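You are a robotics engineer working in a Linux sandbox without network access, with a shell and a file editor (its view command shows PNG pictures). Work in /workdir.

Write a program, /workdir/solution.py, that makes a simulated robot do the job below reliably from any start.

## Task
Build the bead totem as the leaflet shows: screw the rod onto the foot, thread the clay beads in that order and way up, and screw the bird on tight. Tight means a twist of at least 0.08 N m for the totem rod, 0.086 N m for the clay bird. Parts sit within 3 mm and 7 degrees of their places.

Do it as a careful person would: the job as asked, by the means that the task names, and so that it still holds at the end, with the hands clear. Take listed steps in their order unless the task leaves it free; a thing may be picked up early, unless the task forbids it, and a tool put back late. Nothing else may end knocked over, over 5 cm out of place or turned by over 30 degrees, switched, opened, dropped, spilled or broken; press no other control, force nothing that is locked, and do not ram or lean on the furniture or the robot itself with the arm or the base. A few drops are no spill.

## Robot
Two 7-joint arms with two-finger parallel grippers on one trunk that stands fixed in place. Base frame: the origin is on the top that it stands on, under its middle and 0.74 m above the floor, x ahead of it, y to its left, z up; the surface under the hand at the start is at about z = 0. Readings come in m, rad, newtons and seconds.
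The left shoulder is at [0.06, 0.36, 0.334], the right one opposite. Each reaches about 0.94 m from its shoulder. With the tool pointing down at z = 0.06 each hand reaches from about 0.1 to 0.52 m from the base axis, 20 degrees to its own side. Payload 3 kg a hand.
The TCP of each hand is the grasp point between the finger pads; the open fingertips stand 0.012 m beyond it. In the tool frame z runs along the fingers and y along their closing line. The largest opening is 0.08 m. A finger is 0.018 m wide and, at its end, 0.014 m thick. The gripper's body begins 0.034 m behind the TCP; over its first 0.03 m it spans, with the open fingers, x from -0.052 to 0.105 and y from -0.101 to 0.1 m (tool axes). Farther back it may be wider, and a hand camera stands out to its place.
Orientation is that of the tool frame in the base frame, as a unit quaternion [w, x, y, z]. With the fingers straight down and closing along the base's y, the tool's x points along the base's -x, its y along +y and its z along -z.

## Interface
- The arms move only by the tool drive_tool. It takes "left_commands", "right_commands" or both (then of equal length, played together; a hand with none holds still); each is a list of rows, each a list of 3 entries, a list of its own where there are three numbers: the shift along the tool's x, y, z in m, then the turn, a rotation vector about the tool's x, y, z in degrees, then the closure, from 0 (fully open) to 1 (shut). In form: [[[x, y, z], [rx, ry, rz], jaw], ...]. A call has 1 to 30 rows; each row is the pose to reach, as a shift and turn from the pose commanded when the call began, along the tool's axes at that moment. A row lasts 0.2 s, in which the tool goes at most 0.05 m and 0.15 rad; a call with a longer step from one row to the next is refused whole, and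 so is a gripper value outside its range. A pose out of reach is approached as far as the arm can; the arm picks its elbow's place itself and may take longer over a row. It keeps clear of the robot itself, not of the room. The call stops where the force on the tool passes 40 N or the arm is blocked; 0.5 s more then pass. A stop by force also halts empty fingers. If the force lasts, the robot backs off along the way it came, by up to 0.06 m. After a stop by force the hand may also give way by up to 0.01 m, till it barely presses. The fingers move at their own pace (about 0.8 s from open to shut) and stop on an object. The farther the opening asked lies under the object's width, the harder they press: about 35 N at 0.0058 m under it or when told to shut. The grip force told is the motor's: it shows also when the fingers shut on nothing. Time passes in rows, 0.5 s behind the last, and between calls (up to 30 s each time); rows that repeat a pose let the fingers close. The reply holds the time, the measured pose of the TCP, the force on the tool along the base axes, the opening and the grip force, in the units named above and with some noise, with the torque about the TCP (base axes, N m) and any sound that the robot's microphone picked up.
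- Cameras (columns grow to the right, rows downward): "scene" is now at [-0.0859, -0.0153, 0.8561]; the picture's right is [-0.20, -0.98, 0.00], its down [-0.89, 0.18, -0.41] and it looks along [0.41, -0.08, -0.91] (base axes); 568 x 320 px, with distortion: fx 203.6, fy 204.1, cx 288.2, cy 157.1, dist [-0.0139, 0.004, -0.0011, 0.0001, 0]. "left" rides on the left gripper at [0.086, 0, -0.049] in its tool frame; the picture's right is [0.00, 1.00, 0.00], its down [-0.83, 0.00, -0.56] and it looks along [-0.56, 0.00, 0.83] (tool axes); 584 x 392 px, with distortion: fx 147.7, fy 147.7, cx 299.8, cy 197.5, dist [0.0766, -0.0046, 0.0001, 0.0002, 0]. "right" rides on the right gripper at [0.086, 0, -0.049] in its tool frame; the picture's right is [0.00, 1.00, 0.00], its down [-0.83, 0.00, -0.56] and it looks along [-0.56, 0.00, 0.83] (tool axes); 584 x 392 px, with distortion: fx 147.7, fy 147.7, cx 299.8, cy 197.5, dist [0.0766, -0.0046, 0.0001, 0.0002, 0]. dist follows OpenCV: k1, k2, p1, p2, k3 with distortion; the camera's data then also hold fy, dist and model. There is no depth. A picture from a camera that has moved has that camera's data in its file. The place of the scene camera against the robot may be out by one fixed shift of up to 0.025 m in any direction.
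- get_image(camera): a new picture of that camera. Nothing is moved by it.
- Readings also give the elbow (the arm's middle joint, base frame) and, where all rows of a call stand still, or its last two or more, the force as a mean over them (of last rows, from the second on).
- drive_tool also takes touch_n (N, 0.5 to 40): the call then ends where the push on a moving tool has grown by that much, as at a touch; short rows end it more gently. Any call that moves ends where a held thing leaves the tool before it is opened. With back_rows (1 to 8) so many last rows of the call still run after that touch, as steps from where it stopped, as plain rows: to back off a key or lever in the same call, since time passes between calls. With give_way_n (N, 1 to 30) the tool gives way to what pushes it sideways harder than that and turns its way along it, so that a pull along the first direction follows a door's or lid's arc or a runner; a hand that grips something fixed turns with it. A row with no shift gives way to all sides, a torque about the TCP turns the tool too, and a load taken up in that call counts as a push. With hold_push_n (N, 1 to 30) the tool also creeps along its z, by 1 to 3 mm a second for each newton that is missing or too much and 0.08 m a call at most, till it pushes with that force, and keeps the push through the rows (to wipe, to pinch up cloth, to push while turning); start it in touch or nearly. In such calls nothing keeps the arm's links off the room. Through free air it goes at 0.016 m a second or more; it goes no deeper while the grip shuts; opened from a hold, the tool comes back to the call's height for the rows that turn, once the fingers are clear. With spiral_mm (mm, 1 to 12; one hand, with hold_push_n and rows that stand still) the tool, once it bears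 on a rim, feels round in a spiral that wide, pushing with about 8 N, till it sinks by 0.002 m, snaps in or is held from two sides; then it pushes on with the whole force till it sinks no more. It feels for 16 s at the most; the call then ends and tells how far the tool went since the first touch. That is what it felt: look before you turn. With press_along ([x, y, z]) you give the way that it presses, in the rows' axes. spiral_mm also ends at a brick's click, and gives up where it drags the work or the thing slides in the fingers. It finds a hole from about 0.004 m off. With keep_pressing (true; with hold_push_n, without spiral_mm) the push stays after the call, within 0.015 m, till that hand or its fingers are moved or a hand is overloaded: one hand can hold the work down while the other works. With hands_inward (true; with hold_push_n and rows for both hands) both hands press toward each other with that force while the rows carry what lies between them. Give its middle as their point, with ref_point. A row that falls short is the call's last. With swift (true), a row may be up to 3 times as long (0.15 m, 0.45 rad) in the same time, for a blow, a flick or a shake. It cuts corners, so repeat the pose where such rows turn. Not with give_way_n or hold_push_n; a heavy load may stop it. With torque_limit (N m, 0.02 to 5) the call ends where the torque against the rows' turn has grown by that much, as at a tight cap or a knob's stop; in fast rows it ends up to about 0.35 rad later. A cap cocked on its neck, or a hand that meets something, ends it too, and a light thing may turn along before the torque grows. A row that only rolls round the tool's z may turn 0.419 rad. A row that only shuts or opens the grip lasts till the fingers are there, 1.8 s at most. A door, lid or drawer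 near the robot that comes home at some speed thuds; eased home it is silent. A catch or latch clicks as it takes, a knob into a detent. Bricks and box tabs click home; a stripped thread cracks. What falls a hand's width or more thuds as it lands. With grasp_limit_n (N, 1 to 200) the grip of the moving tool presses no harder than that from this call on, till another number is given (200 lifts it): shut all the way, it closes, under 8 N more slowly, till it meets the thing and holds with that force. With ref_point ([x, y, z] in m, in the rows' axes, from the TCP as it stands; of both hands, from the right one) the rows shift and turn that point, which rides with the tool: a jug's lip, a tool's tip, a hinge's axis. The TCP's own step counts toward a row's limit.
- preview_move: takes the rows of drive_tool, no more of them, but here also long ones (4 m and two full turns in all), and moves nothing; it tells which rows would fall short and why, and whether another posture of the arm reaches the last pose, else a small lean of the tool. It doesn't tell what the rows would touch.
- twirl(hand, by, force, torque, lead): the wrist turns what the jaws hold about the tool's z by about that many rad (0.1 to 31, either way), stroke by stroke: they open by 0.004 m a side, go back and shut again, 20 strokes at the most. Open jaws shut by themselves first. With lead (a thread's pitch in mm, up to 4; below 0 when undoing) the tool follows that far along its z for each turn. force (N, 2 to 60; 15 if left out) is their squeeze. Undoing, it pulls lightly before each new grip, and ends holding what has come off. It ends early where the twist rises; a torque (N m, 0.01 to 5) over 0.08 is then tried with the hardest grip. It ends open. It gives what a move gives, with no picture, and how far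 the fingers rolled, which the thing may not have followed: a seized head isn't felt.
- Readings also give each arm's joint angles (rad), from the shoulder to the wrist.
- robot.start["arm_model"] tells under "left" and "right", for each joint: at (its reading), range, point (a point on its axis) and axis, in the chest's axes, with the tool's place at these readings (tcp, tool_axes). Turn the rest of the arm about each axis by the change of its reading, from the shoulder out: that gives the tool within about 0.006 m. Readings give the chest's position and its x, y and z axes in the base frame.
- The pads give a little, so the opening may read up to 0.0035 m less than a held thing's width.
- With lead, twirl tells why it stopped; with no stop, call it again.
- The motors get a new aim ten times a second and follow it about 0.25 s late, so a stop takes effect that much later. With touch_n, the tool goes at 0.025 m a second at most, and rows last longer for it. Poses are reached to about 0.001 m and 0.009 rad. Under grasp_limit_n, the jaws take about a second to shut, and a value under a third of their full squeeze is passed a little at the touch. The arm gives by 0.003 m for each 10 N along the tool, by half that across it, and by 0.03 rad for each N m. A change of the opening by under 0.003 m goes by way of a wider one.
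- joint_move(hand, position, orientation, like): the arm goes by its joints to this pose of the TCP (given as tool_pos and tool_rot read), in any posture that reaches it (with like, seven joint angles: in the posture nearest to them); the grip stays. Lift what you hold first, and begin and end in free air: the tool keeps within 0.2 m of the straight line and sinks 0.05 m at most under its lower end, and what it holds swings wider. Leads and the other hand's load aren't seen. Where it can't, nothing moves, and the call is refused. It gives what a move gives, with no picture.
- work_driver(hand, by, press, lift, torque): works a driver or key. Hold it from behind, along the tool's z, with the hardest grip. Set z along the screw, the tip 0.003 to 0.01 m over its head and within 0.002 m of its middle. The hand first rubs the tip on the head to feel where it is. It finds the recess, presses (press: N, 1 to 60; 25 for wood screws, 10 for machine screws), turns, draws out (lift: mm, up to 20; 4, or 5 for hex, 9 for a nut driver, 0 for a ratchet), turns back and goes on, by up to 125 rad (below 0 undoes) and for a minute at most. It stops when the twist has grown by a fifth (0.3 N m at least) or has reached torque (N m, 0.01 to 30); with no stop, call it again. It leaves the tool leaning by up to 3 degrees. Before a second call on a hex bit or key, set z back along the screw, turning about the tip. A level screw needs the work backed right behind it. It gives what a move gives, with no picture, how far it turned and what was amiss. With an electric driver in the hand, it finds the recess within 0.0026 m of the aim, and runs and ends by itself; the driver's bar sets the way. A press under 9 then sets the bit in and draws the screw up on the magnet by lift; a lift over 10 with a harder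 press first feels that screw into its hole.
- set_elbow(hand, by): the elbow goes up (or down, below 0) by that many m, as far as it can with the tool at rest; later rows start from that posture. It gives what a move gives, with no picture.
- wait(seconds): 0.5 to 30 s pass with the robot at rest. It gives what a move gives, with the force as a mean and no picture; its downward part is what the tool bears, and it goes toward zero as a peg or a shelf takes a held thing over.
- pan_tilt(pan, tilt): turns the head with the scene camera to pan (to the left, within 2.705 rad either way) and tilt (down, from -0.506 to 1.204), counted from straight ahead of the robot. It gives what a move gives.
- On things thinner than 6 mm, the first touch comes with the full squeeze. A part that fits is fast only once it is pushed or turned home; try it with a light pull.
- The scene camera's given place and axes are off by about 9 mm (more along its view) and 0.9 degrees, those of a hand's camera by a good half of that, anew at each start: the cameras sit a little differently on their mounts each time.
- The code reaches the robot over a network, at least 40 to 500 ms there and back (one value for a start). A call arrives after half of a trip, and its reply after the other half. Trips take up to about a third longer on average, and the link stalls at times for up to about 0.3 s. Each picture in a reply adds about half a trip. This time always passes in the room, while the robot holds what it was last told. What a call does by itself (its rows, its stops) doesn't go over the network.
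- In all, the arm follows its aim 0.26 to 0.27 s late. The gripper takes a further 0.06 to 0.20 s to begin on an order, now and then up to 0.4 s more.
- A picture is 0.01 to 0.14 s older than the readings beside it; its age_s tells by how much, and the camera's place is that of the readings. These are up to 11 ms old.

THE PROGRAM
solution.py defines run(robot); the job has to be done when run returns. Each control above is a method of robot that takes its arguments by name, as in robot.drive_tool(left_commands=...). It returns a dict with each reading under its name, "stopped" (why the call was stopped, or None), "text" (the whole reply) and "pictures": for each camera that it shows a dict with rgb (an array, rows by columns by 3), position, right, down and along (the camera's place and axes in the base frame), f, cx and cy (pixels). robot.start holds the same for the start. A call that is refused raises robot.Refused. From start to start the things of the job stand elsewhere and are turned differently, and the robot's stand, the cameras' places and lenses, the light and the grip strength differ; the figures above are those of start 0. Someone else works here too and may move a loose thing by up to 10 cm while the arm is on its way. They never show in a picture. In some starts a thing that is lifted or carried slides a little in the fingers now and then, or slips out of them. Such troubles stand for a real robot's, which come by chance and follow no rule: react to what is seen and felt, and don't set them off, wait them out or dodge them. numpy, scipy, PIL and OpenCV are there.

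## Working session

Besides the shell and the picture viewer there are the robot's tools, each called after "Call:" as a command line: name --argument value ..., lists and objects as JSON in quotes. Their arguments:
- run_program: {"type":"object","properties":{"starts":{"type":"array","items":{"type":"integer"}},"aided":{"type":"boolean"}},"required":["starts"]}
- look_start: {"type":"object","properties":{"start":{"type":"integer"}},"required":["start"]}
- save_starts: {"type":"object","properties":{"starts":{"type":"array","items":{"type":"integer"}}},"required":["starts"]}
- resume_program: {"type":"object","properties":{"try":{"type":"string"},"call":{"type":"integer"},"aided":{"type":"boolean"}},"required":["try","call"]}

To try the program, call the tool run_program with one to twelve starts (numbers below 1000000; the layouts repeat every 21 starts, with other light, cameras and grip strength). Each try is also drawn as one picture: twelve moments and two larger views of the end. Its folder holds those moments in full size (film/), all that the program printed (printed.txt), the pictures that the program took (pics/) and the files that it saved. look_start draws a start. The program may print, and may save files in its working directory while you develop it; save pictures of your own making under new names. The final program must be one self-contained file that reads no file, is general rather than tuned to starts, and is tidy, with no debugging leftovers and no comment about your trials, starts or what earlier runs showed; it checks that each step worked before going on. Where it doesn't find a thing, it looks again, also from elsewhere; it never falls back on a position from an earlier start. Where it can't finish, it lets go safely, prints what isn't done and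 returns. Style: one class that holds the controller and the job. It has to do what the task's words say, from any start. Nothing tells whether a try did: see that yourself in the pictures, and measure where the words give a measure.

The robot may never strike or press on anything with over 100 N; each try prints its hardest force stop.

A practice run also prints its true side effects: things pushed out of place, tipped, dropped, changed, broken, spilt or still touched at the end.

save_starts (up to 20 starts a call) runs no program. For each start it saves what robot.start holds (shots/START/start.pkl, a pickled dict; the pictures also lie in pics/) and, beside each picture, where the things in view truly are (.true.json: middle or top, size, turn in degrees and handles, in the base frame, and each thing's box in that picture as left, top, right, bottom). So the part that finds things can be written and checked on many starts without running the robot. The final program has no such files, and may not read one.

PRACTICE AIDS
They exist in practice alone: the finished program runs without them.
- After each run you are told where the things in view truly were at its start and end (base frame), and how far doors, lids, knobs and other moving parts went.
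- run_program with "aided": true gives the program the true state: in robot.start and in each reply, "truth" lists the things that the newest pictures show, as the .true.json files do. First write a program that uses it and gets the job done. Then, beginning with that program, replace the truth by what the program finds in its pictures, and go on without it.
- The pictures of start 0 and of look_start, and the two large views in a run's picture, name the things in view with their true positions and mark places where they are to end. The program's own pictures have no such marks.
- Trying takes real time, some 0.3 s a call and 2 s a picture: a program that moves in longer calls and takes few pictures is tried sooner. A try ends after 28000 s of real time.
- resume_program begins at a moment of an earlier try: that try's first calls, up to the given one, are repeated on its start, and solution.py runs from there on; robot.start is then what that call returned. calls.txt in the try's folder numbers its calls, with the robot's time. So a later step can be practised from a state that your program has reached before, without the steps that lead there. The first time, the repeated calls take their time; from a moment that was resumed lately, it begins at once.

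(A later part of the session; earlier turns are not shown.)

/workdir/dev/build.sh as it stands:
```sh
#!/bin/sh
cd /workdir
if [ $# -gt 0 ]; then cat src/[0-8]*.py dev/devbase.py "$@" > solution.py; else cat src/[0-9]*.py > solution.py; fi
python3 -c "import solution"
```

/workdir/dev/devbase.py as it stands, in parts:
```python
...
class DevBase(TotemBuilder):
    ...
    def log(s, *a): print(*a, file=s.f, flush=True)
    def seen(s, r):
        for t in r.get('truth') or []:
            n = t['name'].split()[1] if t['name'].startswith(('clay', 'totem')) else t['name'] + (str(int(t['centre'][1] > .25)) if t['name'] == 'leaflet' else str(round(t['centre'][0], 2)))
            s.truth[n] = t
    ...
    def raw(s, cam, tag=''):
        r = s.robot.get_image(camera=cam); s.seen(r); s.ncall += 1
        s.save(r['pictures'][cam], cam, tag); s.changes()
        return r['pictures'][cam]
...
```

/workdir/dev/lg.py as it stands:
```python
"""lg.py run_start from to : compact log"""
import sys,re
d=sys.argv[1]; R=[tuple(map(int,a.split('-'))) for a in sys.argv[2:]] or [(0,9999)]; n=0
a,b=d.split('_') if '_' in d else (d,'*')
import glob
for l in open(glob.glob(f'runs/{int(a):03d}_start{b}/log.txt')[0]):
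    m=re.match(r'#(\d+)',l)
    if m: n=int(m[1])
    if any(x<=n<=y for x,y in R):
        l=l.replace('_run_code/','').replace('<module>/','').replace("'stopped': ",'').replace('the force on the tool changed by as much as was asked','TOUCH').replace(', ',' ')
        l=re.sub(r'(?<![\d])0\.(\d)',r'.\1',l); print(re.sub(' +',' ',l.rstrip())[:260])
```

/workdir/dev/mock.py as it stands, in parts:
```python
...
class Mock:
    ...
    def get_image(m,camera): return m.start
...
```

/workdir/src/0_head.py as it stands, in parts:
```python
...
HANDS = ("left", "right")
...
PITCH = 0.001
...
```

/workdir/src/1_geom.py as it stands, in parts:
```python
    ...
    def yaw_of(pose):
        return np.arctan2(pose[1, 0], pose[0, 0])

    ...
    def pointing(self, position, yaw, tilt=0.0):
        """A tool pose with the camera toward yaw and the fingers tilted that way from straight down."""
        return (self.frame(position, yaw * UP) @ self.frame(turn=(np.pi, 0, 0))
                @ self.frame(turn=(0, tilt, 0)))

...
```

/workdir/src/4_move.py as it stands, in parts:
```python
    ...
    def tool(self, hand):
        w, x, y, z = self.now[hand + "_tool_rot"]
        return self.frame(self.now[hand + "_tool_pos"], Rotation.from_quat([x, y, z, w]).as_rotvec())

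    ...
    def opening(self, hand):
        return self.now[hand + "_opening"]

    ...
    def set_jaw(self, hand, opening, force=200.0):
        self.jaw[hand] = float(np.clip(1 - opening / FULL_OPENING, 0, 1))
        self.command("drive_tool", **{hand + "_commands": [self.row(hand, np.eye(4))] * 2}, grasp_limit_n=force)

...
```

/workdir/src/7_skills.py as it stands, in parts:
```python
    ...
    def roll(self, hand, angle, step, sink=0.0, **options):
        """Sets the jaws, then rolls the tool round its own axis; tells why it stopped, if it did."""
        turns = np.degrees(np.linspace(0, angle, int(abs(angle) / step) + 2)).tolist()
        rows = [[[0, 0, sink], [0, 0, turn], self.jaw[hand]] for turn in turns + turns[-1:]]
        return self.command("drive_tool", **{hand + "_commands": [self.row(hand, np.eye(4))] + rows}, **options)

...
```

```bash
cd /workdir; cat dev/e8.py; cat > dev/e9.py <<'E'
def run(robot):
    s = DevBase(robot); h = 'left'; s.jaw[h] = .75
    home = s.tool(h); home = s.pointing((.2803, .0497, home[2, 3]), s.yaw_of(home))
    for k in range(14):
        s.jaw[h] = 1.
        try: st = s.roll(h, np.pi, np.pi / 12, torque_limit=.07, grasp_limit_n=200, give_way_n=1)
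        except robot.Refused as e:
            print(e); st = s.roll(h, np.pi, np.pi / 12, grasp_limit_n=200, give_way_n=1)
        s.log('   tilt', np.degrees(s.tool(h)[:2, 2]), s.now[h + '_moment'], s.now['text'][:300] if k == 0 else '')
        turned = (s.yaw_of(home) - s.yaw_of(s.tool(h)) + 1) % (2 * np.pi) - 1
        home[2, 3] -= PITCH * turned / (2 * np.pi)
        s.jaw[h] = .75
        s.roll(h, -turned, 0.4, float(s.tool(h)[2, 3] - home[2, 3]))
        if st: break
E
dev/build.sh dev/e9.py
```

```text
def run(robot):
    s = DevBase(robot); h = [h for h in HANDS if s.opening(h) < .04][0]; n = 'rod' if s.opening(h) < .015 else 'bird'; w = s.opening(h) + .01
    s.set_jaw(h, w)
    if n == 'rod': s.settle(h, s.at_height(s.tool(h), .196))
    def step(a, lim, st=.03):
        s.set_jaw(h, 0); y = s.yaw_of(s.tool(h)); f = s.now[h + '_finger_force']
        stop = s.roll(h, a, st, torque_limit=lim); M = s.now[h + '_moment'][2]; d = y - s.yaw_of(s.tool(h))
        s.set_jaw(h, w); s.roll(h, -d); s.seen(robot.get_image(camera=h))
        print(a, lim, 'grip', f, 'stop' if stop else 'free', round(np.degrees(d)), 'M', M, [s.truth[k]['yaw'] for k in dict.fromkeys((n, 'rod', 'foot'))])
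    step(-.8, .3)
    for lim in (.04, .06, .08, .1, .12, .15, .2, .25): step(.8, lim)
    for lim in (.04, .06, .08, .1, .12, .15, .2): step(-.5, lim)
```

Call:
resume_program --try "014_start3" --call 61 --aided true

```text
start 3: the program ran to its end; ended at 178 s after 22 calls; force stops 0; side effects: none; picture: runs/015_start3/film.png
truly, at the start (base frame, m): clay drum bead middle [0.29, -0.102, 0.01], turned -122.0 degrees; clay ball bead middle [0.147, 0.135, 0.015], turned 21.0 degrees; clay flower bead middle [0.138, -0.043, 0.008], turned -133.0 degrees; clay bowl bead middle [0.055, 0.16, 0.011], turned 160.0 degrees; clay barrel bead middle [0.356, -0.052, 0.009], turned 89.0 degrees; clay block bead middle [0.377, -0.33, 0.01], turned 170.0 degrees; clay wheel bead middle [0.283, 0.212, 0.008], turned 4.0 degrees; clay cone bead middle [0.186, -0.308, 0.012], turned 140.0 degrees; totem rod middle [0.32, -0.24, 0.107], turned 180.0 degrees; clay bird middle [0.359, 0.333, 0.023], turned -92.0 degrees; leaflet middle [0.595, -0.029, 0.133], turned -87.0 degrees; totem foot middle [0.28, 0.05, 0.022], turned -90.0 degrees
truly, at the end (base frame, m): clay drum bead middle [0.29, -0.102, 0.01], turned -122.0 degrees; clay ball bead middle [0.147, 0.135, 0.015], turned 21.0 degrees; clay flower bead middle [0.138, -0.043, 0.008], turned -133.0 degrees; clay bowl bead middle [0.055, 0.16, 0.011], turned 160.0 degrees; clay barrel bead middle [0.356, -0.052, 0.009], turned 89.0 degrees; clay block bead middle [0.377, -0.33, 0.01], turned 170.0 degrees; clay wheel bead middle [0.283, 0.212, 0.008], turned 4.0 degrees; clay cone bead middle [0.186, -0.308, 0.012], turned 140.0 degrees; totem rod middle [0.28, 0.05, 0.128], turned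 -141.0 degrees; clay bird middle [0.359, 0.333, 0.023], turned -92.0 degrees; totem foot middle [0.28, 0.05, 0.022], turned -91.0 degrees; leaflet middle [0.595, -0.029, 0.133], turned -87.0 degrees; thumb nut middle [0.288, 0.435, 0.008], turned -180.0 degrees; thumb nut middle [0.225, 0.445, 0.008], turned -180.0 degrees
```

```bash
cd /workdir; python3 dev/lg.py 15_3 | cut -c1-200
```

```text
#1 100.0 roll l [.2798 .0508 .2025] F [1.1 .6 -.9] o .0078 35.7
 tilt [-0. -0.] [-.01 -.02 -.02] clock: 100.0
left_tool_pos: [.2798 .0508 .2025]
left_tool_rot: [.0 .882 -.472 .0]
left_force: [1.1 .6 -.9]
left_moment: [-.01 -.02 -.02]
left_opening: .0078
left_finger_force: 35.7
left_joint angles: [1.37 -.318 -.449 2.759 -.218 .681 -3.014]
left_elbow: [.0876 .39
#2 103.1 roll l [.2794 .0506 .2029] F [-.6 .0 .9] o .0196 .1
#3 107.5 roll l [.2804 .0496 .2024] F [-.5 -1.6 -.4] o .0078 36.2
 T rod [.28 .05 .132] 34.0 0
 T foot [.28 .05 .022] -91.0 0
 tilt [ .1011 -.0538] [.0 .01 -.01]
#4 110.7 roll l [.2809 .0497 .2033] F [-.7 .5 .2] o .0197 .1
#5 115.1 roll l [.2794 .0507 .2027] F [1.9 1.8 .2] o .0074 35.6
 T rod [.28 .05 .132] -147.0 0
 tilt [-.1012 .0538] [-.04 .02 -.02]
#6 118.2 roll l [.2792 .0504 .2024] F [.1 -.1 .6] o .0197 .0
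#7 122.6 roll l [.2805 .0497 .2018] F [-2.4 -.6 -.1] o .0076 35.9
 T rod [.28 .05 .131] 33.0 0
 tilt [-.1012 .0539] [-.03 .03 -.01]
#8 125.8 roll l [.2806 .0499 .202] F [.2 .4 -.5] o .0199 .0
#9 130.0 roll l [.2794 .0507 .2014] F [.0 1.2 -.6] o .0077 35.1
 T rod [.28 .05 .131] -147.0 0
 tilt [-0. -0.] [-.04 .04 .0]
#10 133.3 roll l [.2797 .0501 .2016] F [-.7 .3 -.6] o .0197 .1
#11 137.7 roll l [.2798 .0499 .2013] F [.1 -.3 .1] o .0077 36.2
 T rod [.28 .05 .13] 32.0 0
 tilt [-.1485 .209 ] [-.02 .01 -.01]
#12 140.8 roll l [.2796 .0496 .2004] F [.2 -.8 .5] o .0198 .0
#13 145.0 roll l [.2796 .0504 .1995] F [2.2 .3 -.6] o .0075 36.2
 T rod [.28 .05 .13] -148.0 0
 tilt [-.1013 .0536] [-.05 -.05 .01]
#14 148.1 roll l [.2805 .0505 .1999] F [-.2 .3 -.5] o .0198 .1
#15 152.3 roll l [.2802 .0501 .1992] F [.2 -.3 -.3] o .008 35.9
 T rod [.28 .05 .129] 32.0 0
 tilt [-.0471 .1551] [.04 -.01 .03]
#16 155.5 roll l [.2801 .0505 .2003] F [-.4 .1 .3] o .0195 .2
#17 159.7 roll l [.2795 .0504 .1999] F [.7 1.7 .0] o .0076 35.9
 T rod [.28 .05 .129] -149.0 0
 tilt [ .1012 -.0538] [.02 .01 -.02]
#18 162.9 roll l [.2797 .0504 .199] F [.1 -.7 -.4] o .0199 .1
 T rod [.28 .05 .129] -148.0 0
#19 167.1 roll l [.2799 .0503 .1985] F [.5 -1.5 .0] o .0079 36.2
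 T rod [.28 .05 .128] 31.0 0
 tilt [-.0476 .1549] [-.01 .0 -.04]
#20 170.2 roll l [.2796 .0507 .1986] F [-.3 -.1 .2] o .0195 .0
#21 174.4 roll l [.2801 .0499 .1979] F [1.1 .3 .5] o .0077 36.0 {'stopped in row 16 (left hand): the torque grew by the amount asked'}
 T rod [.28 .05 .128] -141.0 0
 tilt [-.1749 .1871] [-.01 .04 .08]
#22 177.5 roll l [.2792 .0498 .1978] F [.0 .1 -.5] o .02 .0
```

```bash
cd /workdir
cat > dev/e8.py <<'E'
def run(robot):
    s = DevBase(robot); h = min(HANDS, key=lambda h: s.tool(h)[2, 3]); n = 'rod' if s.tool(h)[2, 3] < .22 else 'bird'; w = .02 if n == 'rod' else .04
    s.set_jaw(h, w)
    def step(a, lim, st=.03):
        s.set_jaw(h, 0); y = s.yaw_of(s.tool(h)); f = s.now[h + '_finger_force']
        stop = s.roll(h, a, st, torque_limit=lim, give_way_n=1); M = s.now[h + '_moment'][2]; d = y - s.yaw_of(s.tool(h)); snd = s.now.get('sound') or s.now.get('sounds') or ''
        s.set_jaw(h, w); s.roll(h, -d, .2); s.seen(robot.get_image(camera='scene'))
        print(a, lim, 'grip', f, 'stop' if stop else 'free', round(np.degrees(d)), 'M', M, [s.truth[k]['yaw'] for k in dict.fromkeys((n, 'rod', 'foot')) if k in s.truth], snd)
    step(-.8, .3)
    for lim in (.04, .06, .08, .1, .12, .15, .2): step(.8, lim)
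    for lim in (.06, .08, .1, .12, .15): step(-.5, lim)
E
dev/build.sh dev/e8.py
```

```text
(no output)
```

Call:
resume_program --try "014_start10" --call 382 --aided true

```text
start 10: the program ran to its end; ended at 1010 s after 66 calls; force stops 0; side effects: none; picture: runs/016_start10/film.png
truly, at the start (base frame, m): clay drum bead middle [0.2, -0.266, 0.01], turned -24.0 degrees; clay ball bead middle [0.436, -0.063, 0.015], turned -52.0 degrees; clay flower bead middle [0.187, -0.179, 0.008], turned 80.0 degrees; clay bowl bead middle [0.377, 0.064, 0.011], turned 164.0 degrees; clay barrel bead middle [0.188, 0.201, 0.009], turned 128.0 degrees; clay block bead middle [0.253, -0.195, 0.01], turned 107.0 degrees; clay wheel bead middle [0.137, 0.127, 0.008], turned -172.0 degrees; clay cone bead middle [0.378, -0.166, 0.012], turned 106.0 degrees; totem rod middle [0.32, -0.34, 0.107], turned 180.0 degrees; clay bird middle [0.084, 0.024, 0.023], turned 93.0 degrees; leaflet middle [0.597, -0.044, 0.133], turned -90.0 degrees; totem foot middle [0.28, -0.05, 0.022], turned -90.0 degrees
truly, at the end (base frame, m): clay drum bead middle [0.282, -0.056, 0.058], turned 34.0 degrees; clay ball bead middle [0.281, -0.056, 0.083], turned 24.0 degrees; clay flower bead middle [0.281, -0.056, 0.106], turned -134.0 degrees; clay bowl bead middle [0.281, -0.056, 0.125], turned -148.0 degrees; clay barrel bead middle [0.281, -0.057, 0.144], turned 94.0 degrees; clay block bead middle [0.281, -0.056, 0.163], turned 136.0 degrees; clay wheel bead middle [0.281, -0.057, 0.181], turned 78.0 degrees; clay cone bead middle [0.281, -0.057, 0.201], turned 113.0 degrees; clay bird middle [0.282, -0.057, 0.236], turned 157.0 degrees; totem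 foot middle [0.282, -0.057, 0.022], turned -90.0 degrees; leaflet middle [0.597, -0.044, 0.133], turned -90.0 degrees; thumb nut middle [0.288, 0.335, 0.008], turned -180.0 degrees; thumb nut middle [0.225, 0.345, 0.008], turned -180.0 degrees
-0.8 0.3 grip 28.0 free -46 M -0.03 [128.0, -105.0, -93.0] 
0.8 0.04 grip 27.6 stop 38 M -0.03 [128.0, -105.0, -93.0] 
0.8 0.06 grip 27.7 stop 10 M -0.07 [128.0, -105.0, -93.0] 
0.8 0.08 grip 28.4 stop 24 M -0.03 [128.0, -105.0, -93.0] 
0.8 0.1 grip 28.0 stop 37 M -0.04 [128.0, -105.0, -93.0] 
0.8 0.12 grip 27.6 free 45 M 0.04 [128.0, -104.0, -93.0] 
0.8 0.15 grip 28.0 stop 38 M -0.06 [128.0, -103.0, -92.0] 
0.8 0.2 grip 27.9 stop 8 M 0.0 [128.0, -104.0, -91.0] 
-0.5 0.06 grip 27.8 free -28 M -0.11 [128.0, -103.0, -91.0] 
-0.5 0.08 grip 28.0 stop -7 M -0.03 [128.0, -103.0, -91.0] 
-0.5 0.1 grip 28.2 free -28 M -0.07 [128.0, -103.0, -91.0] 
-0.5 0.12 grip 21.4 free -28 M 0.0 [128.0, -104.0, -90.0] 
-0.5 0.15 grip 21.5 free -29 M 0.0 [128.0, -104.0, -90.0]
```

```bash
cd /workdir; python3 dev/lg.py 16_10 | grep -v "T \(drum\|ball\|flower\|bowl\|barrel\|block\|wheel\|cone\)" | cut -c1-150 | sed "s/stopped in row//; s/(right hand): the torque grew by the amount asked/TQ/"
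```

```text
#1 851.9 set_jaw r [.2807 -.0512 .2394] F [-.03 .0 -.01] o .0397 .0
#2 853.5 step/set_jaw r [.2806 -.0512 .2394] F [-.42 -.39 .33] o .0305 28.0
 T bird [.281 -.053 .236] 82.0 0
#3 860.4 step/roll r [.2802 -.0515 .2395] F [.6 -.5 .2] o .0305 28.1
 T bird [.281 -.052 .236] 128.0 0
#4 862.0 step/set_jaw r [.2802 -.0515 .2395] F [.02 .14 -.11] o .0406 .0
#5 864.6 step/roll r [.2797 -.0509 .2391] F [-.1 .0 -.3] o .0406 .0
#6 866.8 step/set_jaw r [.2799 -.0508 .2391] F [.65 .07 .12] o .0262 27.6
 T rod [.28 -.052 .128] -105.0 0
#7 874.9 step/roll r [.2805 -.051 .2391] F [-.4 -.7 -.3] o .0259 28.4 {' 26 TQ'}
 T rod [.281 -.052 .128] -105.0 0
 T foot [.28 -.052 .022] -93.0 0
#8 876.5 step/set_jaw r [.2806 -.051 .2391] F [-.07 .22 .0] o .04 .0
 T rod [.28 -.052 .128] -105.0 0
#9 878.9 step/roll r [.2805 -.0508 .239] F [.1 -.1 .3] o .04 .1
#10 881.1 step/set_jaw r [.2802 -.051 .239] F [-1.7 -.8 -.24] o .0286 27.7
 T rod [.281 -.052 .128] -105.0 0
 T foot [.281 -.052 .022] -93.0 0
#11 884.3 step/roll r [.2806 -.0517 .239] F [.4 -.9 -1.5] o .0256 28.3 {' 10 TQ'}
#12 885.9 step/set_jaw r [.2806 -.0517 .239] F [.06 .07 -.06] o .0398 .1
#13 887.6 step/roll r [.2805 -.0516 .239] F [.0 .1 -.1] o .0398 .0
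#14 889.9 step/set_jaw r [.2805 -.0516 .239] F [-.42 -.07 .09] o .0281 28.4
#15 897.1 step/roll r [.2806 -.0519 .239] F [.2 .0 -.2] o .0252 28.4 {' 18 TQ'}
#16 898.7 step/set_jaw r [.2806 -.0519 .239] F [.03 -.12 .09] o .0405 .1
#17 900.9 step/roll r [.2806 -.0518 .2389] F [.0 -.7 .0] o .0405 .0
#18 903.3 step/set_jaw r [.2806 -.0518 .239] F [-.15 -.06 .35] o .0299 28.0
#19 911.7 step/roll r [.2806 -.0518 .239] F [.3 -.5 .8] o .0254 27.8 {' 26 TQ'}
#20 913.3 step/set_jaw r [.2806 -.0518 .239] F [.31 -.24 .18] o .0407 .0
#21 915.6 step/roll r [.2805 -.0526 .2386] F [-.1 .1 -.8] o .0407 .0
#22 917.9 step/set_jaw r [.2805 -.052 .2385] F [.01 1.45 .26] o .0349 27.6
 T rod [.28 -.052 .128] -105.0 0
#23 926.4 step/roll r [.2804 -.0521 .2386] F [-.4 .5 .3] o .0255 27.9
 T rod [.281 -.052 .128] -105.0 0
#24 928.0 step/set_jaw r [.2804 -.0521 .2386] F [.08 .0 .2] o .0403 .0
#25 930.5 step/roll r [.28 -.0518 .239] F [-2.6 3.5 .0] o .0406 .4
 T rod [.281 -.052 .128] -104.0 0
 T foot [.28 -.052 .022] -93.0 0
#26 933.0 step/set_jaw r [.2802 -.0513 .2392] F [-3.24 2.6 .3] o .0362 28.0
 T rod [.28 -.053 .128] -103.0 0
 T foot [.28 -.053 .022] -92.0 0
#27 941.0 step/roll r [.2833 -.0425 .2393] F [1.0 .7 .2] o .0256 28.3 {' 26 TQ'}
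 T foot [.28 -.053 .022] -93.0 0
#28 942.6 step/set_jaw r [.2833 -.0425 .2392] F [.07 .33 .17] o .0407 .1
#29 945.0 step/roll r [.2821 -.0418 .2393] F [-3.8 1.9 .6] o .041 .9
 T rod [.281 -.054 .128] -103.0 1
 T foot [.28 -.054 .022] -92.0 0
#30 947.2 step/set_jaw r [.2823 -.0411 .2405] F [-3.93 1.47 2.1] o .0223 27.9
 T rod [.283 -.059 .13] -100.0 2
 T foot [.28 -.057 .024] -89.0 2
#31 949.8 step/roll r [.2792 -.0384 .2411] F [-1.4 3.1 -.1] o .0002 15.8 {' 9 (right hand): the held thing left the tool'}
 T rod [.281 -.063 .131] -101.0 3
 T foot [.28 -.058 .025] -89.0 3
#32 951.6 step/set_jaw r [.2796 -.0395 .241] F [-.55 1.43 -.09] o .0402 .0
 T rod [.281 -.056 .128] -104.0 0
 T foot [.281 -.056 .022] -91.0 0
#33 953.4 step/roll r [.2797 -.0395 .241] F [.5 .2 -.7] o .0402 .1
#34 955.8 step/set_jaw r [.2789 -.0398 .2409] F [-2.98 -.42 .33] o .0245 27.8
 T rod [.282 -.056 .128] -104.0 0
 T foot [.282 -.056 .022] -91.0 0
#35 960.7 step/roll r [.2706 -.0429 .2408] F [-1.6 -2.9 .6] o .0241 28.0
 T rod [.282 -.056 .128] -103.0 0
 T foot [.282 -.057 .022] -91.0 0
#36 962.3 step/set_jaw r [.2711 -.0427 .2416] F [-.34 -.58 -.54] o .0401 .0
 T rod [.282 -.057 .128] -103.0 0
#37 964.4 step/roll r [.2711 -.0426 .2413] F [.4 .6 -.2] o .0401 .0
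#38 966.9 step/set_jaw r [.2721 -.042 .242] F [2.55 1.4 .42] o .0228 28.0
 T rod [.281 -.057 .128] -103.0 1
 T foot [.282 -.057 .022] -91.0 1
#39 969.3 step/roll r [.2725 -.041 .2417] F [-1.9 .5 .4] o .0225 27.9 {' 8 TQ'}
 T rod [.282 -.057 .128] -103.0 0
 T foot [.282 -.057 .022] -91.0 0
#40 970.9 step/set_jaw r [.2726 -.041 .2416] F [-.23 .19 -.16] o .0401 .1
#41 972.7 step/roll r [.2732 -.0409 .2415] F [-.6 .8 -.7] o .0401 .1
#42 975.1 step/set_jaw r [.2736 -.0407 .2415] F [1.49 .73 .03] o .0229 28.2
#43 982.5 step/roll r [.2662 -.0436 .2416] F [-2.7 -1.4 -.2] o .0209 28.1
#44 984.0 step/set_jaw r [.2666 -.0432 .2425] F [-.53 -.78 -.81] o .0399 .0
#45 986.2 step/roll r [.2666 -.0432 .2423] F [-.5 -.4 .1] o .0399 .1
#46 988.6 step/set_jaw r [.2655 -.0425 .2426] F [-1.59 2.35 .3] o .0 21.4
 T rod [.285 -.06 .13] -104.0 2
 T foot [.282 -.057 .024] -90.0 2
#47 993.5 step/roll r [.2583 -.0382 .2407] F [-1.0 1.0 -.6] o .0 22.3
 T rod [.282 -.057 .128] -104.0 0
 T foot [.282 -.057 .022] -90.0 0
#48 995.3 step/set_jaw r [.2583 -.0381 .2407] F [-.07 .0 -.15] o .0402 .1
#49 997.5 step/roll r [.2587 -.0375 .2415] F [-1.4 .0 .6] o .0402 .1
#50 999.9 step/set_jaw r [.2587 -.0375 .2415] F [.09 -.12 .25] o .0 21.5
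#51 1004.9 step/roll r [.2579 -.0377 .2405] F [-1.7 -.5 .0] o .0 21.6
#52 1006.6 step/set_jaw r [.2581 -.0376 .2414] F [-.11 -.03 -.2] o .0397 .1
#53 1008.8 step/roll r [.258 -.0376 .2406] F [-.4 .0 -.2] o .0397 .1
```

```bash
cd /workdir; cat > dev/e8.py <<'E'
def run(robot):
    s = DevBase(robot); h = min(HANDS, key=lambda h: s.tool(h)[2, 3]); n = 'bird'; w = .06
    s.set_jaw(h, .08); s.raw(h)
    def align():
        s.raw(h); d = (s.yaw_of(s.tool(h)) - np.radians(s.truth['bird']['yaw']) + np.pi / 2) % np.pi - np.pi / 2
        s.roll(h, d, .2)
    def step(a, lim, st=.03):
        s.set_jaw(h, 0); y = s.yaw_of(s.tool(h)); f = s.now[h + '_finger_force']; o = s.opening(h)
        stop = s.roll(h, a, st, torque_limit=lim, give_way_n=1); M = s.now[h + '_moment'][2]; d = y - s.yaw_of(s.tool(h)); snd = [v for k, v in s.now.items() if 'sound' in k or 'heard' in k]; o = s.opening(h) - o
        s.set_jaw(h, w); align()
        print(a, lim, 'grip', f, 'stop' if stop else 'free', round(np.degrees(d)), 'M', M, 'do', round(o * 1000, 1), [s.truth[k]['yaw'] for k in dict.fromkeys((n, 'rod', 'foot')) if k in s.truth], snd)
    align(); print(s.truth['bird']['yaw'])
    step(-.5, .3)
    for lim in (.04, .06, .08, .1, .12, .15, .2): step(.8, lim)
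    for lim in (.06, .08, .1, .12, .15, .2): step(-.5, lim)
E
dev/build.sh dev/e8.py
```

```text
(no output)
```

Call:
resume_program --try "014_start10" --call 382 --aided true

```text
start 10: the program ran to its end; ended at 988 s after 74 calls; force stops 0; side effects: none; picture: runs/017_start10/film.png
truly, at the start (base frame, m): clay drum bead middle [0.2, -0.266, 0.01], turned -24.0 degrees; clay ball bead middle [0.436, -0.063, 0.015], turned -52.0 degrees; clay flower bead middle [0.187, -0.179, 0.008], turned 80.0 degrees; clay bowl bead middle [0.377, 0.064, 0.011], turned 164.0 degrees; clay barrel bead middle [0.188, 0.201, 0.009], turned 128.0 degrees; clay block bead middle [0.253, -0.195, 0.01], turned 107.0 degrees; clay wheel bead middle [0.137, 0.127, 0.008], turned -172.0 degrees; clay cone bead middle [0.378, -0.166, 0.012], turned 106.0 degrees; totem rod middle [0.32, -0.34, 0.107], turned 180.0 degrees; clay bird middle [0.084, 0.024, 0.023], turned 93.0 degrees; leaflet middle [0.597, -0.044, 0.133], turned -90.0 degrees; totem foot middle [0.28, -0.05, 0.022], turned -90.0 degrees
truly, at the end (base frame, m): clay drum bead middle [0.28, -0.051, 0.058], turned 56.0 degrees; clay flower bead middle [0.28, -0.051, 0.106], turned -112.0 degrees; clay bowl bead middle [0.28, -0.051, 0.125], turned -127.0 degrees; clay barrel bead middle [0.28, -0.052, 0.144], turned 116.0 degrees; clay block bead middle [0.28, -0.052, 0.163], turned 158.0 degrees; clay wheel bead middle [0.28, -0.052, 0.181], turned 101.0 degrees; clay cone bead middle [0.28, -0.052, 0.201], turned 135.0 degrees; totem rod middle [0.28, -0.052, 0.128], turned -82.0 degrees; clay bird middle [0.28, -0.052, 0.236], turned 43.0 degrees; totem foot middle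 [0.28, -0.052, 0.022], turned -93.0 degrees; leaflet middle [0.597, -0.044, 0.133], turned -90.0 degrees; thumb nut middle [0.288, 0.335, 0.008], turned -180.0 degrees
82.0
-0.5 0.3 grip 27.9 free -29 M 0.03 do 0.0 [110.0, -105.0, -93.0] []
0.8 0.04 grip 28.4 stop 2 M -0.02 do 0.0 [108.0, -105.0, -93.0] []
0.8 0.06 grip 27.4 stop 21 M -0.06 do 0.0 [87.0, -105.0, -93.0] []
0.8 0.08 grip 27.1 stop 19 M -0.04 do 0.0 [68.0, -105.0, -93.0] []
0.8 0.1 grip 28.2 stop 3 M -0.09 do 0.0 [64.0, -105.0, -93.0] []
0.8 0.12 grip 28.3 stop 10 M -0.1 do 0.0 [55.0, -105.0, -93.0] []
0.8 0.15 grip 27.7 stop 19 M -0.1 do -0.8 [36.0, -111.0, -93.0] []
0.8 0.2 grip 27.5 stop 26 M -0.09 do 0.0 [10.0, -114.0, -93.0] []
-0.5 0.06 grip 27.6 stop -1 M 0.1 do 0.0 [11.0, -114.0, -93.0] []
-0.5 0.08 grip 28.4 stop -1 M 0.1 do 0.0 [11.0, -113.0, -93.0] []
-0.5 0.1 grip 27.7 stop 0 M 0.12 do 0.0 [12.0, -113.0, -93.0] []
-0.5 0.12 grip 28.3 stop -1 M 0.15 do 0.0 [12.0, -112.0, -93.0] []
-0.5 0.15 grip 28.0 stop -3 M 0.15 do 0.0 [15.0, -110.0, -93.0] []
-0.5 0.2 grip 28.2 free -29 M 0.0 do 0.0 [43.0, -82.0, -93.0] []
```

```bash
cd /workdir; python3 dev/lg.py 14_6 120-130 | cut -c1-190; python3 dev/lg.py 14_7 120-139 | cut -c1-190; python3 dev/lg.py 14_12 146-152 | cut -c1-190; grep -h REFUSED runs/014*/log.txt | cut -c1-150 | sort | uniq -c
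```

```text
#120 229.5 thread/move r [.2542 -.0434 .0832] F [.23 -.1 .41] o .074 .1
#121 230.7 thread/set_jaw r [.2541 -.0434 .0832] F [-.18 .17 -.05] o .0797 .1
#123 233.6 park/travel r [.4909 -.1591 .4325] F [.0 -.9 -.3] o .0797 .1
#124 236.2 park/travel r [.4654 -.7178 .5036] F [.0 -.4 .0] o .0797 .1
SETBACK no hand reaches the ball
#125 248.9 r [.4656 -.7172 .5039] F [-.07 -.02 -.01] o .0797 .0
#128 250.1 set_jaw r [.4656 -.7172 .5039] F [.27 .03 .06] o .0797 .1
#129 251.5 move r [.4632 -.7196 .5433] F [-.58 .29 .26] o .0797 .0
#130 252.5 park/travel r [.4649 -.7174 .5043] F [-1.0 .6 .4] o .0797 .1
SETBACK no hand reaches the ball
#120 242.2 thread/set_jaw r [.3024 -.0437 .0828] F [-.15 -.19 .06] o .0799 .1
#122 244.8 park/travel r [.5093 -.1576 .3596] F [.4 .1 .7] o .0799 .1
#123 248.2 park/travel r [.4661 -.7164 .504] F [-.4 .6 -.2] o .0799 .1
#124 253.9 travel l [.1747 -.1408 .2693] F [-.2 1.3 .5] o .0798 .1
#125 255.6 travel l [.1128 -.0829 .0629] F [-.4 .8 .2] o .0798 .0
#127 256.9 pick/move l [.1092 -.0803 .0539] F [.04 .1 -.05] o .0598 .0
#128 259.6 pick/move l [.1015 -.0643 .0179] F [-.22 -.3 -.06] o .0598 .2
#129 260.8 pick/settle/move l [.1019 -.0654 .018] F [-.33 -.27 .06] o .0598 .1
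#131 262.7 pick/set_jaw l [.1019 -.0653 .0179] F [.13 -.2 .17] o .039 18.2
#133 264.8 pick/move l [.1132 -.0831 .0624] F [-.08 -.32 -.45] o .039 18.3
 T ball [.112 -.081 .06] -149.0 0
 in hand [-.001 -.0001 -.0001] tilt 0
SETBACK the hand finds no way to the totem
#135 268.0 l [.1131 -.083 .0624] F [.02 -.13 -.58] o .039 17.9
#147 286.8 park/travel l [.4172 -.1625 .2858] F [.7 1.0 -.1] o .0799 .0
#148 289.4 park/travel l [.4641 .7179 .5043] F [.1 .1 .3] o .0799 .1
SETBACK no hand reaches the flower
#149 302.7 l [.466 .7175 .5041] F [.02 .0 .18] o .0799 .1
#152 304.3 set_jaw l [.466 .7176 .5041] F [-.04 .25 .05] o .0799 .0
      1   REFUSED joint_move right it found no way there; nothing moved [ 0.06 -0.22  0.06  2.7  -1.05  0.38 -1.74]
      1   REFUSED joint_move right it found no way there; nothing moved [ 0.19 -0.73  0.68  2.76  0.5   1.06 -0.71]
      1   REFUSED joint_move right it found no way there; nothing moved [ 0.94 -0.33 -0.62  2.83 -1.53  0.44 -0.6 ]
      1   REFUSED joint_move right it found no way there; nothing moved [ 1.34 -0.85 -0.59  2.86 -0.49  1.1  -0.41]
      1   REFUSED joint_move right it found no way there; nothing moved [ 1.5  -0.41 -0.51  2.72 -0.7   0.44  0.79]
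```

```bash
cd /workdir; cat dev/cal1.py dev/ov.py dev/mont.py dev/ns.py; sed -n 1,77p dev/shapefit.py; ls runs/014_start10 | head -30; ls runs/014_start10/pics | head
```

```text
import sys,pickle,glob,time; sys.path.insert(0,'dev')
import numpy as np,cv2
from scipy.spatial.transform import Rotation as Rot
from scipy.optimize import least_squares
np.set_printoptions(precision=2,suppress=True,linewidth=160)
def rays(p,uv):
    K=np.array([[p['f'],0,p['cx']],[0,p['fy'],p['cy']],[0,0,1]])
    n=cv2.undistortPointsIter(np.array(uv,float).reshape(-1,1,2),K,np.array(p['dist']),None,None,(3,60,1e-6))[:,0]
    d=np.column_stack([n,np.ones(len(n))]); return d/np.linalg.norm(d,axis=1,keepdims=True)
def calib(P,free=False,verbose=True):
    sift=cv2.SIFT_create(contrastThreshold=0.015,enable_precise_upscale=True); F=[]
    for p in P:
        g=cv2.cvtColor(p['rgb'],cv2.COLOR_RGB2GRAY); k,d=sift.detectAndCompute(g,None); F.append((np.array([a.pt for a in k]),np.sqrt(d/d.sum(1,keepdims=True))))
    C=np.array([p['position'] for p in P]); R=np.array([np.column_stack([p['right'],p['down'],p['along']]) for p in P])
    I,J,A,B=[],[],[],[]
    for i in range(len(P)):
        for j in range(i):
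            m=[a for a,b in cv2.BFMatcher().knnMatch(F[i][1],F[j][1],k=2) if a.distance<.8*b.distance]
            I+=[i]*len(m);J+=[j]*len(m);A+=[F[i][0][a.queryIdx] for a in m];B+=[F[j][0][a.trainIdx] for a in m]
    I,J,A,B=map(np.array,(I,J,A,B))
    def res(x,k=slice(None)):
        o=x[6:8] if len(x)>6 else 0
        Rr=R@Rot.from_rotvec(x[3:6]).as_matrix(); Cc=C+R@x[:3]
        a=np.einsum('nij,nj->ni',Rr[I[k]],rays(P[0],A[k]+o)); b=np.einsum('nij,nj->ni',Rr[J[k]],rays(P[0],B[k]+o)); t=Cc[I[k]]-Cc[J[k]]
        return 147.7*(np.cross(a,b)*t).sum(1)/np.sqrt((np.cross(a,t)**2).sum(1)+(np.cross(b,t)**2).sum(1))
    x=np.zeros(8 if free else 6)
    for gate,s in((6,1),(1.5,.2),(.8,.12)):
        k=abs(res(x))<gate; r=least_squares(res,x,args=(k,),loss='cauchy',f_scale=s,x_scale='jac'); x=r.x
    sd=np.sqrt(np.diag(np.linalg.inv(r.jac.T@r.jac)))*1.48*np.median(abs(r.fun))
    if verbose: print(k.sum(),'med',round(np.median(abs(r.fun)),3),x*1000,'sd',sd*1000)
    return x
if __name__=='__main__':
  for d in sorted(glob.glob('runs/007*')):
    for h in('left','right'):
        P=[pickle.load(open(f,'rb'))['pic'] for f in sorted(glob.glob(f'{d}/p*_{h}_sv.pkl'))]
        t=time.time();calib(P);calib(P,True)
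import sys,pickle,glob; sys.path.insert(0,'dev')
from kin import *; from cal1 import calib,rays
import cv2
def fix(p,x):
    R=np.column_stack([p['right'],p['down'],p['along']]); return dict(p,C=p['position']+R@x[:3],R=R@Rot.from_rotvec(x[3:6]).as_matrix())
def proj(p,X):
    c=(np.atleast_2d(X)-p['C'])@p['R']; n=c[:,:2]/c[:,2:]; r=(n**2).sum(1,keepdims=True); return n*(1+p['dist'][0]*r+p['dist'][1]*r*r)*[p['f'],p['fy']]+[p['cx'],p['cy']]
def ray(p,uv): return rays(p,uv)@p['R'].T
def cals(d): return {h:calib([pickle.load(open(f,'rb'))['pic'] for f in sorted(glob.glob(f'{d}/p*_{h}_sv.pkl'))],verbose=False) for h in('left','right')}
def load(f,X):
    d=pickle.load(open(glob.glob(f)[0],'rb')); return fix(d['pic'],X.get(d['cam'],np.zeros(6))),d
def plane(p,o,a,b,ra,rb,s,step):
    A,B=np.meshgrid(np.arange(*ra,s),np.arange(*rb,s)); uv=proj(p,(o+A[...,None]*a+B[...,None]*b).reshape(-1,3)).reshape(*A.shape,2).astype('f')
    im=cv2.remap(np.ascontiguousarray(p['rgb'][:,:,::-1]),uv[...,0],uv[...,1],cv2.INTER_CUBIC); g=im.copy()
    for v in np.arange(np.ceil(ra[0]/step)*step,ra[1],step): x=int((v-ra[0])/s); cv2.line(g,(x,0),(x,9999),(0,255,0)); cv2.putText(im,f'{v*1000:.0f}',(x,12),0,.4,(0,0,255))
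    for v in np.arange(np.ceil(rb[0]/step)*step,rb[1],step): y=int((v-rb[0])/s); cv2.line(g,(0,y),(9999,y),(0,255,0)); cv2.putText(im,f'{v*1000:.0f}',(0,y),0,.4,(0,0,255))
    return cv2.addWeighted(im,.75,g,.25,0)
def tool(d,h):
    w,x,y,z=d['r'][h+'_tool_rot']; return np.array(d['r'][h+'_tool_pos']),Rot.from_quat([x,y,z,w]).as_matrix()
if __name__=='__main__':
    X=cals('runs/007_start0'); E=np.eye(3)
    p,d=load('runs/004_start0/p008*',X); o,R=tool(d,'left'); a=plane(p,o,R[:,0],R[:,2],(-.14,.14),(-.26,.04),.0005,.02)
    p,d=load('runs/004_start0/p010*',X); o,R=tool(d,'left'); b=plane(p,o,R[:,1],R[:,2],(-.14,.14),(-.26,.04),.0005,.02)
    p,d=load('runs/006_start0/p022*',X); o,R=tool(d,'left'); c=plane(p,o,R[:,0],R[:,2],(-.14,.14),(-.26,.04),.0005,.02)
    p,d=load('runs/006_start0/p002*',X); e=plane(p,np.zeros(3),E[0],-E[2],(-.28,.28),(-.55,.05),.001,.05)
    X=cals('runs/007_start6')
    p,d=load('runs/007_start6/p008*',X); f=plane(p,np.zeros(3),E[0],-E[2],(-.28,.28),(-.55,.05),.001,.05)
    p,d=load('runs/007_start6/p006*',X); g=plane(p,np.zeros(3),-E[1],-E[0],(-.08,.48),(-.35,.25),.001,.05)
    cv2.imwrite('v/a.png',np.vstack([np.hstack([i[:600,:560] for i in r]) for r in((a,b,c),(e,f,g))]))
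"""mont.py out cols scale [crop x0,y0,x1,y1|-] files..."""
import sys,pickle,numpy as np,cv2,os
out,cols,sc,crop=sys.argv[1],int(sys.argv[2]),float(sys.argv[3]),sys.argv[4]
ims=[]
for f in sys.argv[5:]:
    im=pickle.load(open(f,'rb'))['pic']['rgb'][:,:,::-1] if f.endswith('pkl') else cv2.imread(f)
    if crop.strip('r') not in ('-',''):
        x0,y0,x1,y1=map(int,crop.strip('r').split(',')); im=im[y0:y1,x0:x1]
    if crop.startswith('r'): im=im[::-1,::-1]
    im=cv2.resize(np.ascontiguousarray(im),None,fx=sc,fy=sc,interpolation=cv2.INTER_CUBIC if sc>=1 else cv2.INTER_AREA)
    cv2.putText(im,os.path.basename(f)[:-4],(2,12),0,0.45,(0,0,0),3);cv2.putText(im,os.path.basename(f)[:-4],(2,12),0,0.45,(0,255,255),1)
    ims.append(im)
H=max(i.shape[0] for i in ims);W=max(i.shape[1] for i in ims)
M=np.zeros((H*((len(ims)+cols-1)//cols),W*cols,3),np.uint8)
for k,i in enumerate(ims): M[k//cols*H:k//cols*H+i.shape[0],k%cols*W:k%cols*W+i.shape[1]]=i
cv2.imwrite(out,M)
import sys,glob,re; sys.path.insert(0,'dev')
from kin import *
np.set_printoptions(precision=2,suppress=True,linewidth=200)
M=[]
for f in sorted(glob.glob('runs/007_start[01]/printed.txt')):
    for l in open(f):
        if l.startswith('MOVE'): M.append(eval(l[5:]))
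M+=[['left',[0.569,-0.953,0.543,2.937,0.482,1.134,1.21],[-0.457,-0.792,2.063,2.845,1.744,0.693,0.487],0,0,9],['left',[-0.663,-0.693,1.688,2.096,0.792,1.103,1.154],[-0.724,-0.728,1.791,2.122,0.86,1.031,1.127],0,0,3],['left',[-0.724,-0.728,1.791,2.122,0.86,1.031,1.127],[-1.614, -0.677, 2.318, 2.005, 1.552, 1.904, 0.555],0,0,8],['left',[-1.614, -0.677, 2.318, 2.005, 1.552, 1.904, 0.555],[-1.719, -0.956, 2.449, 1.885, 1.651, 1.906, 0.412],0,0,3],['left',[-1.44, -0.634, 2.232, 1.597, 0.531, 1.176, 1.199],[-1.588, -1.025, 2.475, 1.6, 0.805, 0.817, 1.068],0,0,9]]
for h,q0,q1,n,hold,dt,*_ in M:
    q0=np.array(q0);q1=np.array(q1);p0,R0,_,F0=fk(h,q0);p1,R1,J,F1=fk(h,q1);w=Rot.from_matrix(R0[0].T@R1[0]).as_rotvec();q=q0
    for s in np.linspace(0,1,40): q,_=ik(h,p0+(p1-p0)*s,R0[0]@Rot.from_rotvec(w*s).as_matrix(),q)
    print(h,dt,q1,'diff',q1-q[0],'elbow mm',(F1[0,3,:3,3]-fk(h,q)[3][0,3,:3,3]).round(3)*1000)
import sys,pickle,glob; sys.path.insert(0,'dev')
from ov import *
from scipy.optimize import least_squares
np.set_printoptions(precision=2,suppress=True,linewidth=200)
try: X=pickle.load(open('/tmp/X8.pkl','rb'))
except: X={r:cals(r) for r in('runs/008_start9','runs/008_start14')}; pickle.dump(X,open('/tmp/X8.pkl','wb'))
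import os; PH=float(os.environ.get("PH",0))
A=np.linspace(0,2*np.pi,48,endpoint=False)
def turned(pr): return np.array([(r*np.cos(a),r*np.sin(a),z) for r,z in pr for a in A])
S=turned([(np.cos(a),np.sin(a)) for a in np.linspace(-1.5,1.5,19)])
BOX=np.array([(x,y,z) for x in(-1,1) for y in(-1,1) for z in(-1,1)])
M={
'drum':([27,4,16,10],lambda p:[turned([(p[3],0),(p[0],p[1]),(p[0],p[2]),(p[3],20)])]),
'ball':([12,17,20,5,11],lambda p:[turned([(p[0],0),(p[1],p[3]),(p[2],p[4]),(p[2],30-p[4]),(p[1],30-p[3]),(p[0],30)])]),
'flower':([17,9],lambda p:[turned([(p[1],0),(p[1],16)])+[p[0]*np.cos(a),p[0]*np.sin(a),0] for a in (np.arange(8)+PH)*np.pi/4]+[turned([(18,0),(18,16)])]),
'bowl':([12,21,5,24,12,17,9],lambda p:[turned([(p[0],0),(p[1],p[2]),(p[3],p[4]),(p[3],p[5]),(p[6],21)])]),
'barrel':([10,14,5],lambda p:[turned([(p[0],0),(p[1],p[2]),(p[1],18-p[2]),(p[0],18)])]),
'block':([16,10],lambda p:[BOX*[p[0],p[0],p[1]]+[0,0,p[1]]]),
'wheel':([22,4,12,9],lambda p:[turned([(p[3],0),(p[0],p[1]),(p[0],p[2]),(p[3],16)])]),
'cone':([21,0,10,10],lambda p:[turned([(p[0],p[1]),(p[0],p[2]),(p[3],24)])]),
'bird':([11,20,13.5,12.5,22,13,37,9,-21.5,32,10,6,2.8,.57],lambda p:[turned([(p[0],0),(p[0],14)]),S*p[1:4]+[0,0,p[4]],S*p[7]+[p[5],0,p[6]],Rot.from_rotvec([0,p[13],0]).apply(BOX*[10,p[11],p[12]])+[p[8],0,p[9]]]),
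'foot':([68,0,20,35],lambda p:[turned([(p[0],p[1]),(p[0],p[2]),(p[3],32)])]),
}
def lab(p):
    L=cv2.cvtColor(cv2.GaussianBlur(p['rgb'].astype('f')/255,(0,0),.5),cv2.COLOR_RGB2Lab); return L*np.float32([.4,1,1])
def place(P,q): return Rot.from_rotvec([0,0,q[2]]).apply(P/1000)+[q[0],q[1],0]
def outline(p,pieces,q):
    H=[];off=0
    for P in pieces:
        uv=proj(p,place(P,q)); o=cv2.convexHull(uv.astype('f'),returnPoints=False)[:,0]; H.append((o+off,uv[o])); off+=len(P)
    out=[]
    for k,(o,uv) in enumerate(H):
        e=np.roll(uv,-1,0)-uv; l=np.linalg.norm(e,axis=1); c=np.r_[0,np.cumsum(l)]; s=np.arange(0,c[-1],1.5); i=np.searchsorted(c,s,'right')-1; t=(s-c[i])/l[i]
        px=uv[i]+t[:,None]*e[i]; n=e[i][:,::-1]*[1,-1]/l[i,None]
        ok=np.array([all(cv2.pointPolygonTest(h.astype('f'),tuple(x),True)<-.3 for j,(_,h) in enumerate(H) if j!=k) for x in px])
        out.append(np.column_stack([o[i],np.roll(o,-1)[i],t,px,n])[ok])
    return np.vstack(out)
def edges(L,px,n,reach):
    t=np.arange(-reach-.5,reach+.51,.25); g=(px[:,None]+t[:,None]*n[:,None]).astype('f'); v=cv2.remap(L,g[...,0],g[...,1],cv2.INTER_CUBIC)
    d=np.linalg.norm(v[:,4:]-v[:,:-4],axis=2); i=d.argmax(1); ok=(i>0)&(i<d.shape[1]-1); return px+t[2:-2][i,None]*n,ok*np.minimum(d.max(1)/5,1)
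ims=[]
for name in sys.argv[1:]:
    p0,mk=M[name]; V=[];Q=[]
    for r in X:
        fs=sorted(glob.glob(f'{r}/p*_{name}.pkl'))
        if name=='ball': fs=fs+sorted(glob.glob(f'{r}/p*_left_[bf][ol][wo][lw]*.pkl'))
        if name in('bowl','wheel','drum','cone','barrel'): fs=sorted(glob.glob(f'{r}/p*_[lr]*_[bcdfw]*.pkl'))
        for f in fs:
            p,d=load(f,X[r]); t=d['truth'][name]; c=(np.array(t['centre'])-p['C'])@p['R']; uv=proj(p,np.array(t['centre']))[0]
            if not f.endswith(name+'.pkl') and (c[2]<.03 or np.linalg.norm(c)>.2 or not(40<uv[0]<544 and 40<uv[1]<235) or np.hypot(*c[:2])/c[2]>1.8): continue
            if c[2]<.03 or np.hypot(*c[:2])/c[2]>1.5: continue
            V.append((p,lab(p),len(Q)))
        if fs: Q.append([*t['centre'][:2],np.radians(t['yaw'])])
    Q=np.array(Q); x=np.r_[p0,np.zeros(Q.size)]; n=len(p0); qs=lambda x:Q+x[n:].reshape(-1,3)*[.001,.001,.0175]
    for reach in(2,1.5):
        D=[]
        for p,L,k in V:
            o=outline(p,mk(x[:n]),qs(x)[k]); e,w=edges(L,o[:,3:5],o[:,5:],reach); D.append((p,k,o,e,w))
        def res(y):
            P=np.vstack(mk(y[:n])); R=[]
            for p,k,o,e,w in D:
                pt=P[o[:,0].astype(int)]*(1-o[:,2:3])+P[o[:,1].astype(int)]*o[:,2:3]; R.append(((proj(p,place(pt,qs(y)[k]))-e)*o[:,5:]).sum(1)*w)
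            return np.concatenate(R+[(y-x)*5])
        r=least_squares(res,x,loss='cauchy',f_scale=.4); x=r.x
    print(name,len(V),x[:n],'pose',x[n:],'yaw',np.degrees(Q[:,2]),'med',np.median(abs(r.fun[r.fun!=0])).round(2))
    for p,k,o,e,w in D:
        P=np.vstack(mk(x[:n])); pt=P[o[:,0].astype(int)]*(1-o[:,2:3])+P[o[:,1].astype(int)]*o[:,2:3]
        rr=least_squares(lambda y:((proj(p,place(pt,qs(x)[k]*[0,0,1]+Q[k]*[1,1,0]+[y[0]/1e3,y[1]/1e3,0]))-e)*o[:,5:]).sum(1)*w+y[2]*w,np.zeros(3),loss='cauchy',f_scale=.4)
        a=p['R'][:2,0]/np.linalg.norm(p['R'][:2,0]); d=rr.x[:2]-x[n:].reshape(-1,3)[k,:2]
        if abs(o[:,3].mean()-300)<25: print('    run',k,'cam z',p['C'][2].round(3),'err',rr.x,'cam frame',np.array([d@a,d@[-a[1],a[0]]]),np.median(abs(rr.fun[w>0])).round(2))
    D.sort(key=lambda a:np.linalg.norm(a[0]['C'][:2]-Q[a[1]][:2])*0+a[0]['C'][2]+abs(a[2][:,3].mean()-300)*.001)
    for p,k,o,e,w in D[:6 if name=='flower' else 2]:
        o=outline(p,mk(x[:n]),qs(x)[k]); c=o[:,3:5].mean(0); s=300/max(np.ptp(o[:,3:5],axis=0))
        im=cv2.warpAffine(p['rgb'][:,:,::-1].copy(),np.array([[-s,0,190+s*c[0]],[0,-s,170+s*c[1]]]),(380,340),flags=cv2.INTER_CUBIC)
        for u in (c-o[:,3:5])*s+[190,170]: cv2.circle(im,tuple(u.round().astype(int).tolist()),1,(255,255,0),-1)
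        ims.append(im)
ims+=[ims[0]*0]*(-len(ims)%4); cv2.imwrite('v/a.png',np.vstack([np.hstack(ims[i:i+4]) for i in range(0,len(ims),4)]))
calls.txt
film
film.png
log.txt
p006_left_sv.pkl
p009_left_sv.pkl
p013_left_sv.pkl
p016_left_sv.pkl
p019_left_sv.pkl
p022_left_sv.pkl
p026_right_sv.pkl
p029_right_sv.pkl
p033_right_sv.pkl
p036_right_sv.pkl
p039_right_sv.pkl
p042_right_sv.pkl
p045_left_rod_above.pkl
p049_left_rod_around.pkl
p051_left_rod_gripped.pkl
p053_left_rod_held.pkl
p055_left_rod_held.pkl
p057_left_rod_held.pkl
p061_left_rod_stroke.pkl
p084_left_rod_snug.pkl
p092_left_rod_seated.pkl
p096_left_drum_above.pkl
p100_left_drum_around.pkl
p102_left_drum_gripped.pkl
p104_left_drum_held.pkl
p107_left_drum_held.pkl
000_left.json
000_left.png
000_right.json
000_right.png
000_scene.json
000_scene.png
007_left.json
007_left.png
011_left.json
011_left.png
```

```bash
cd /workdir; python3 dev/mont.py v/a.png 3 1 r- runs/014_start3/p*_sv.pkl
```

```text
(no output)
```

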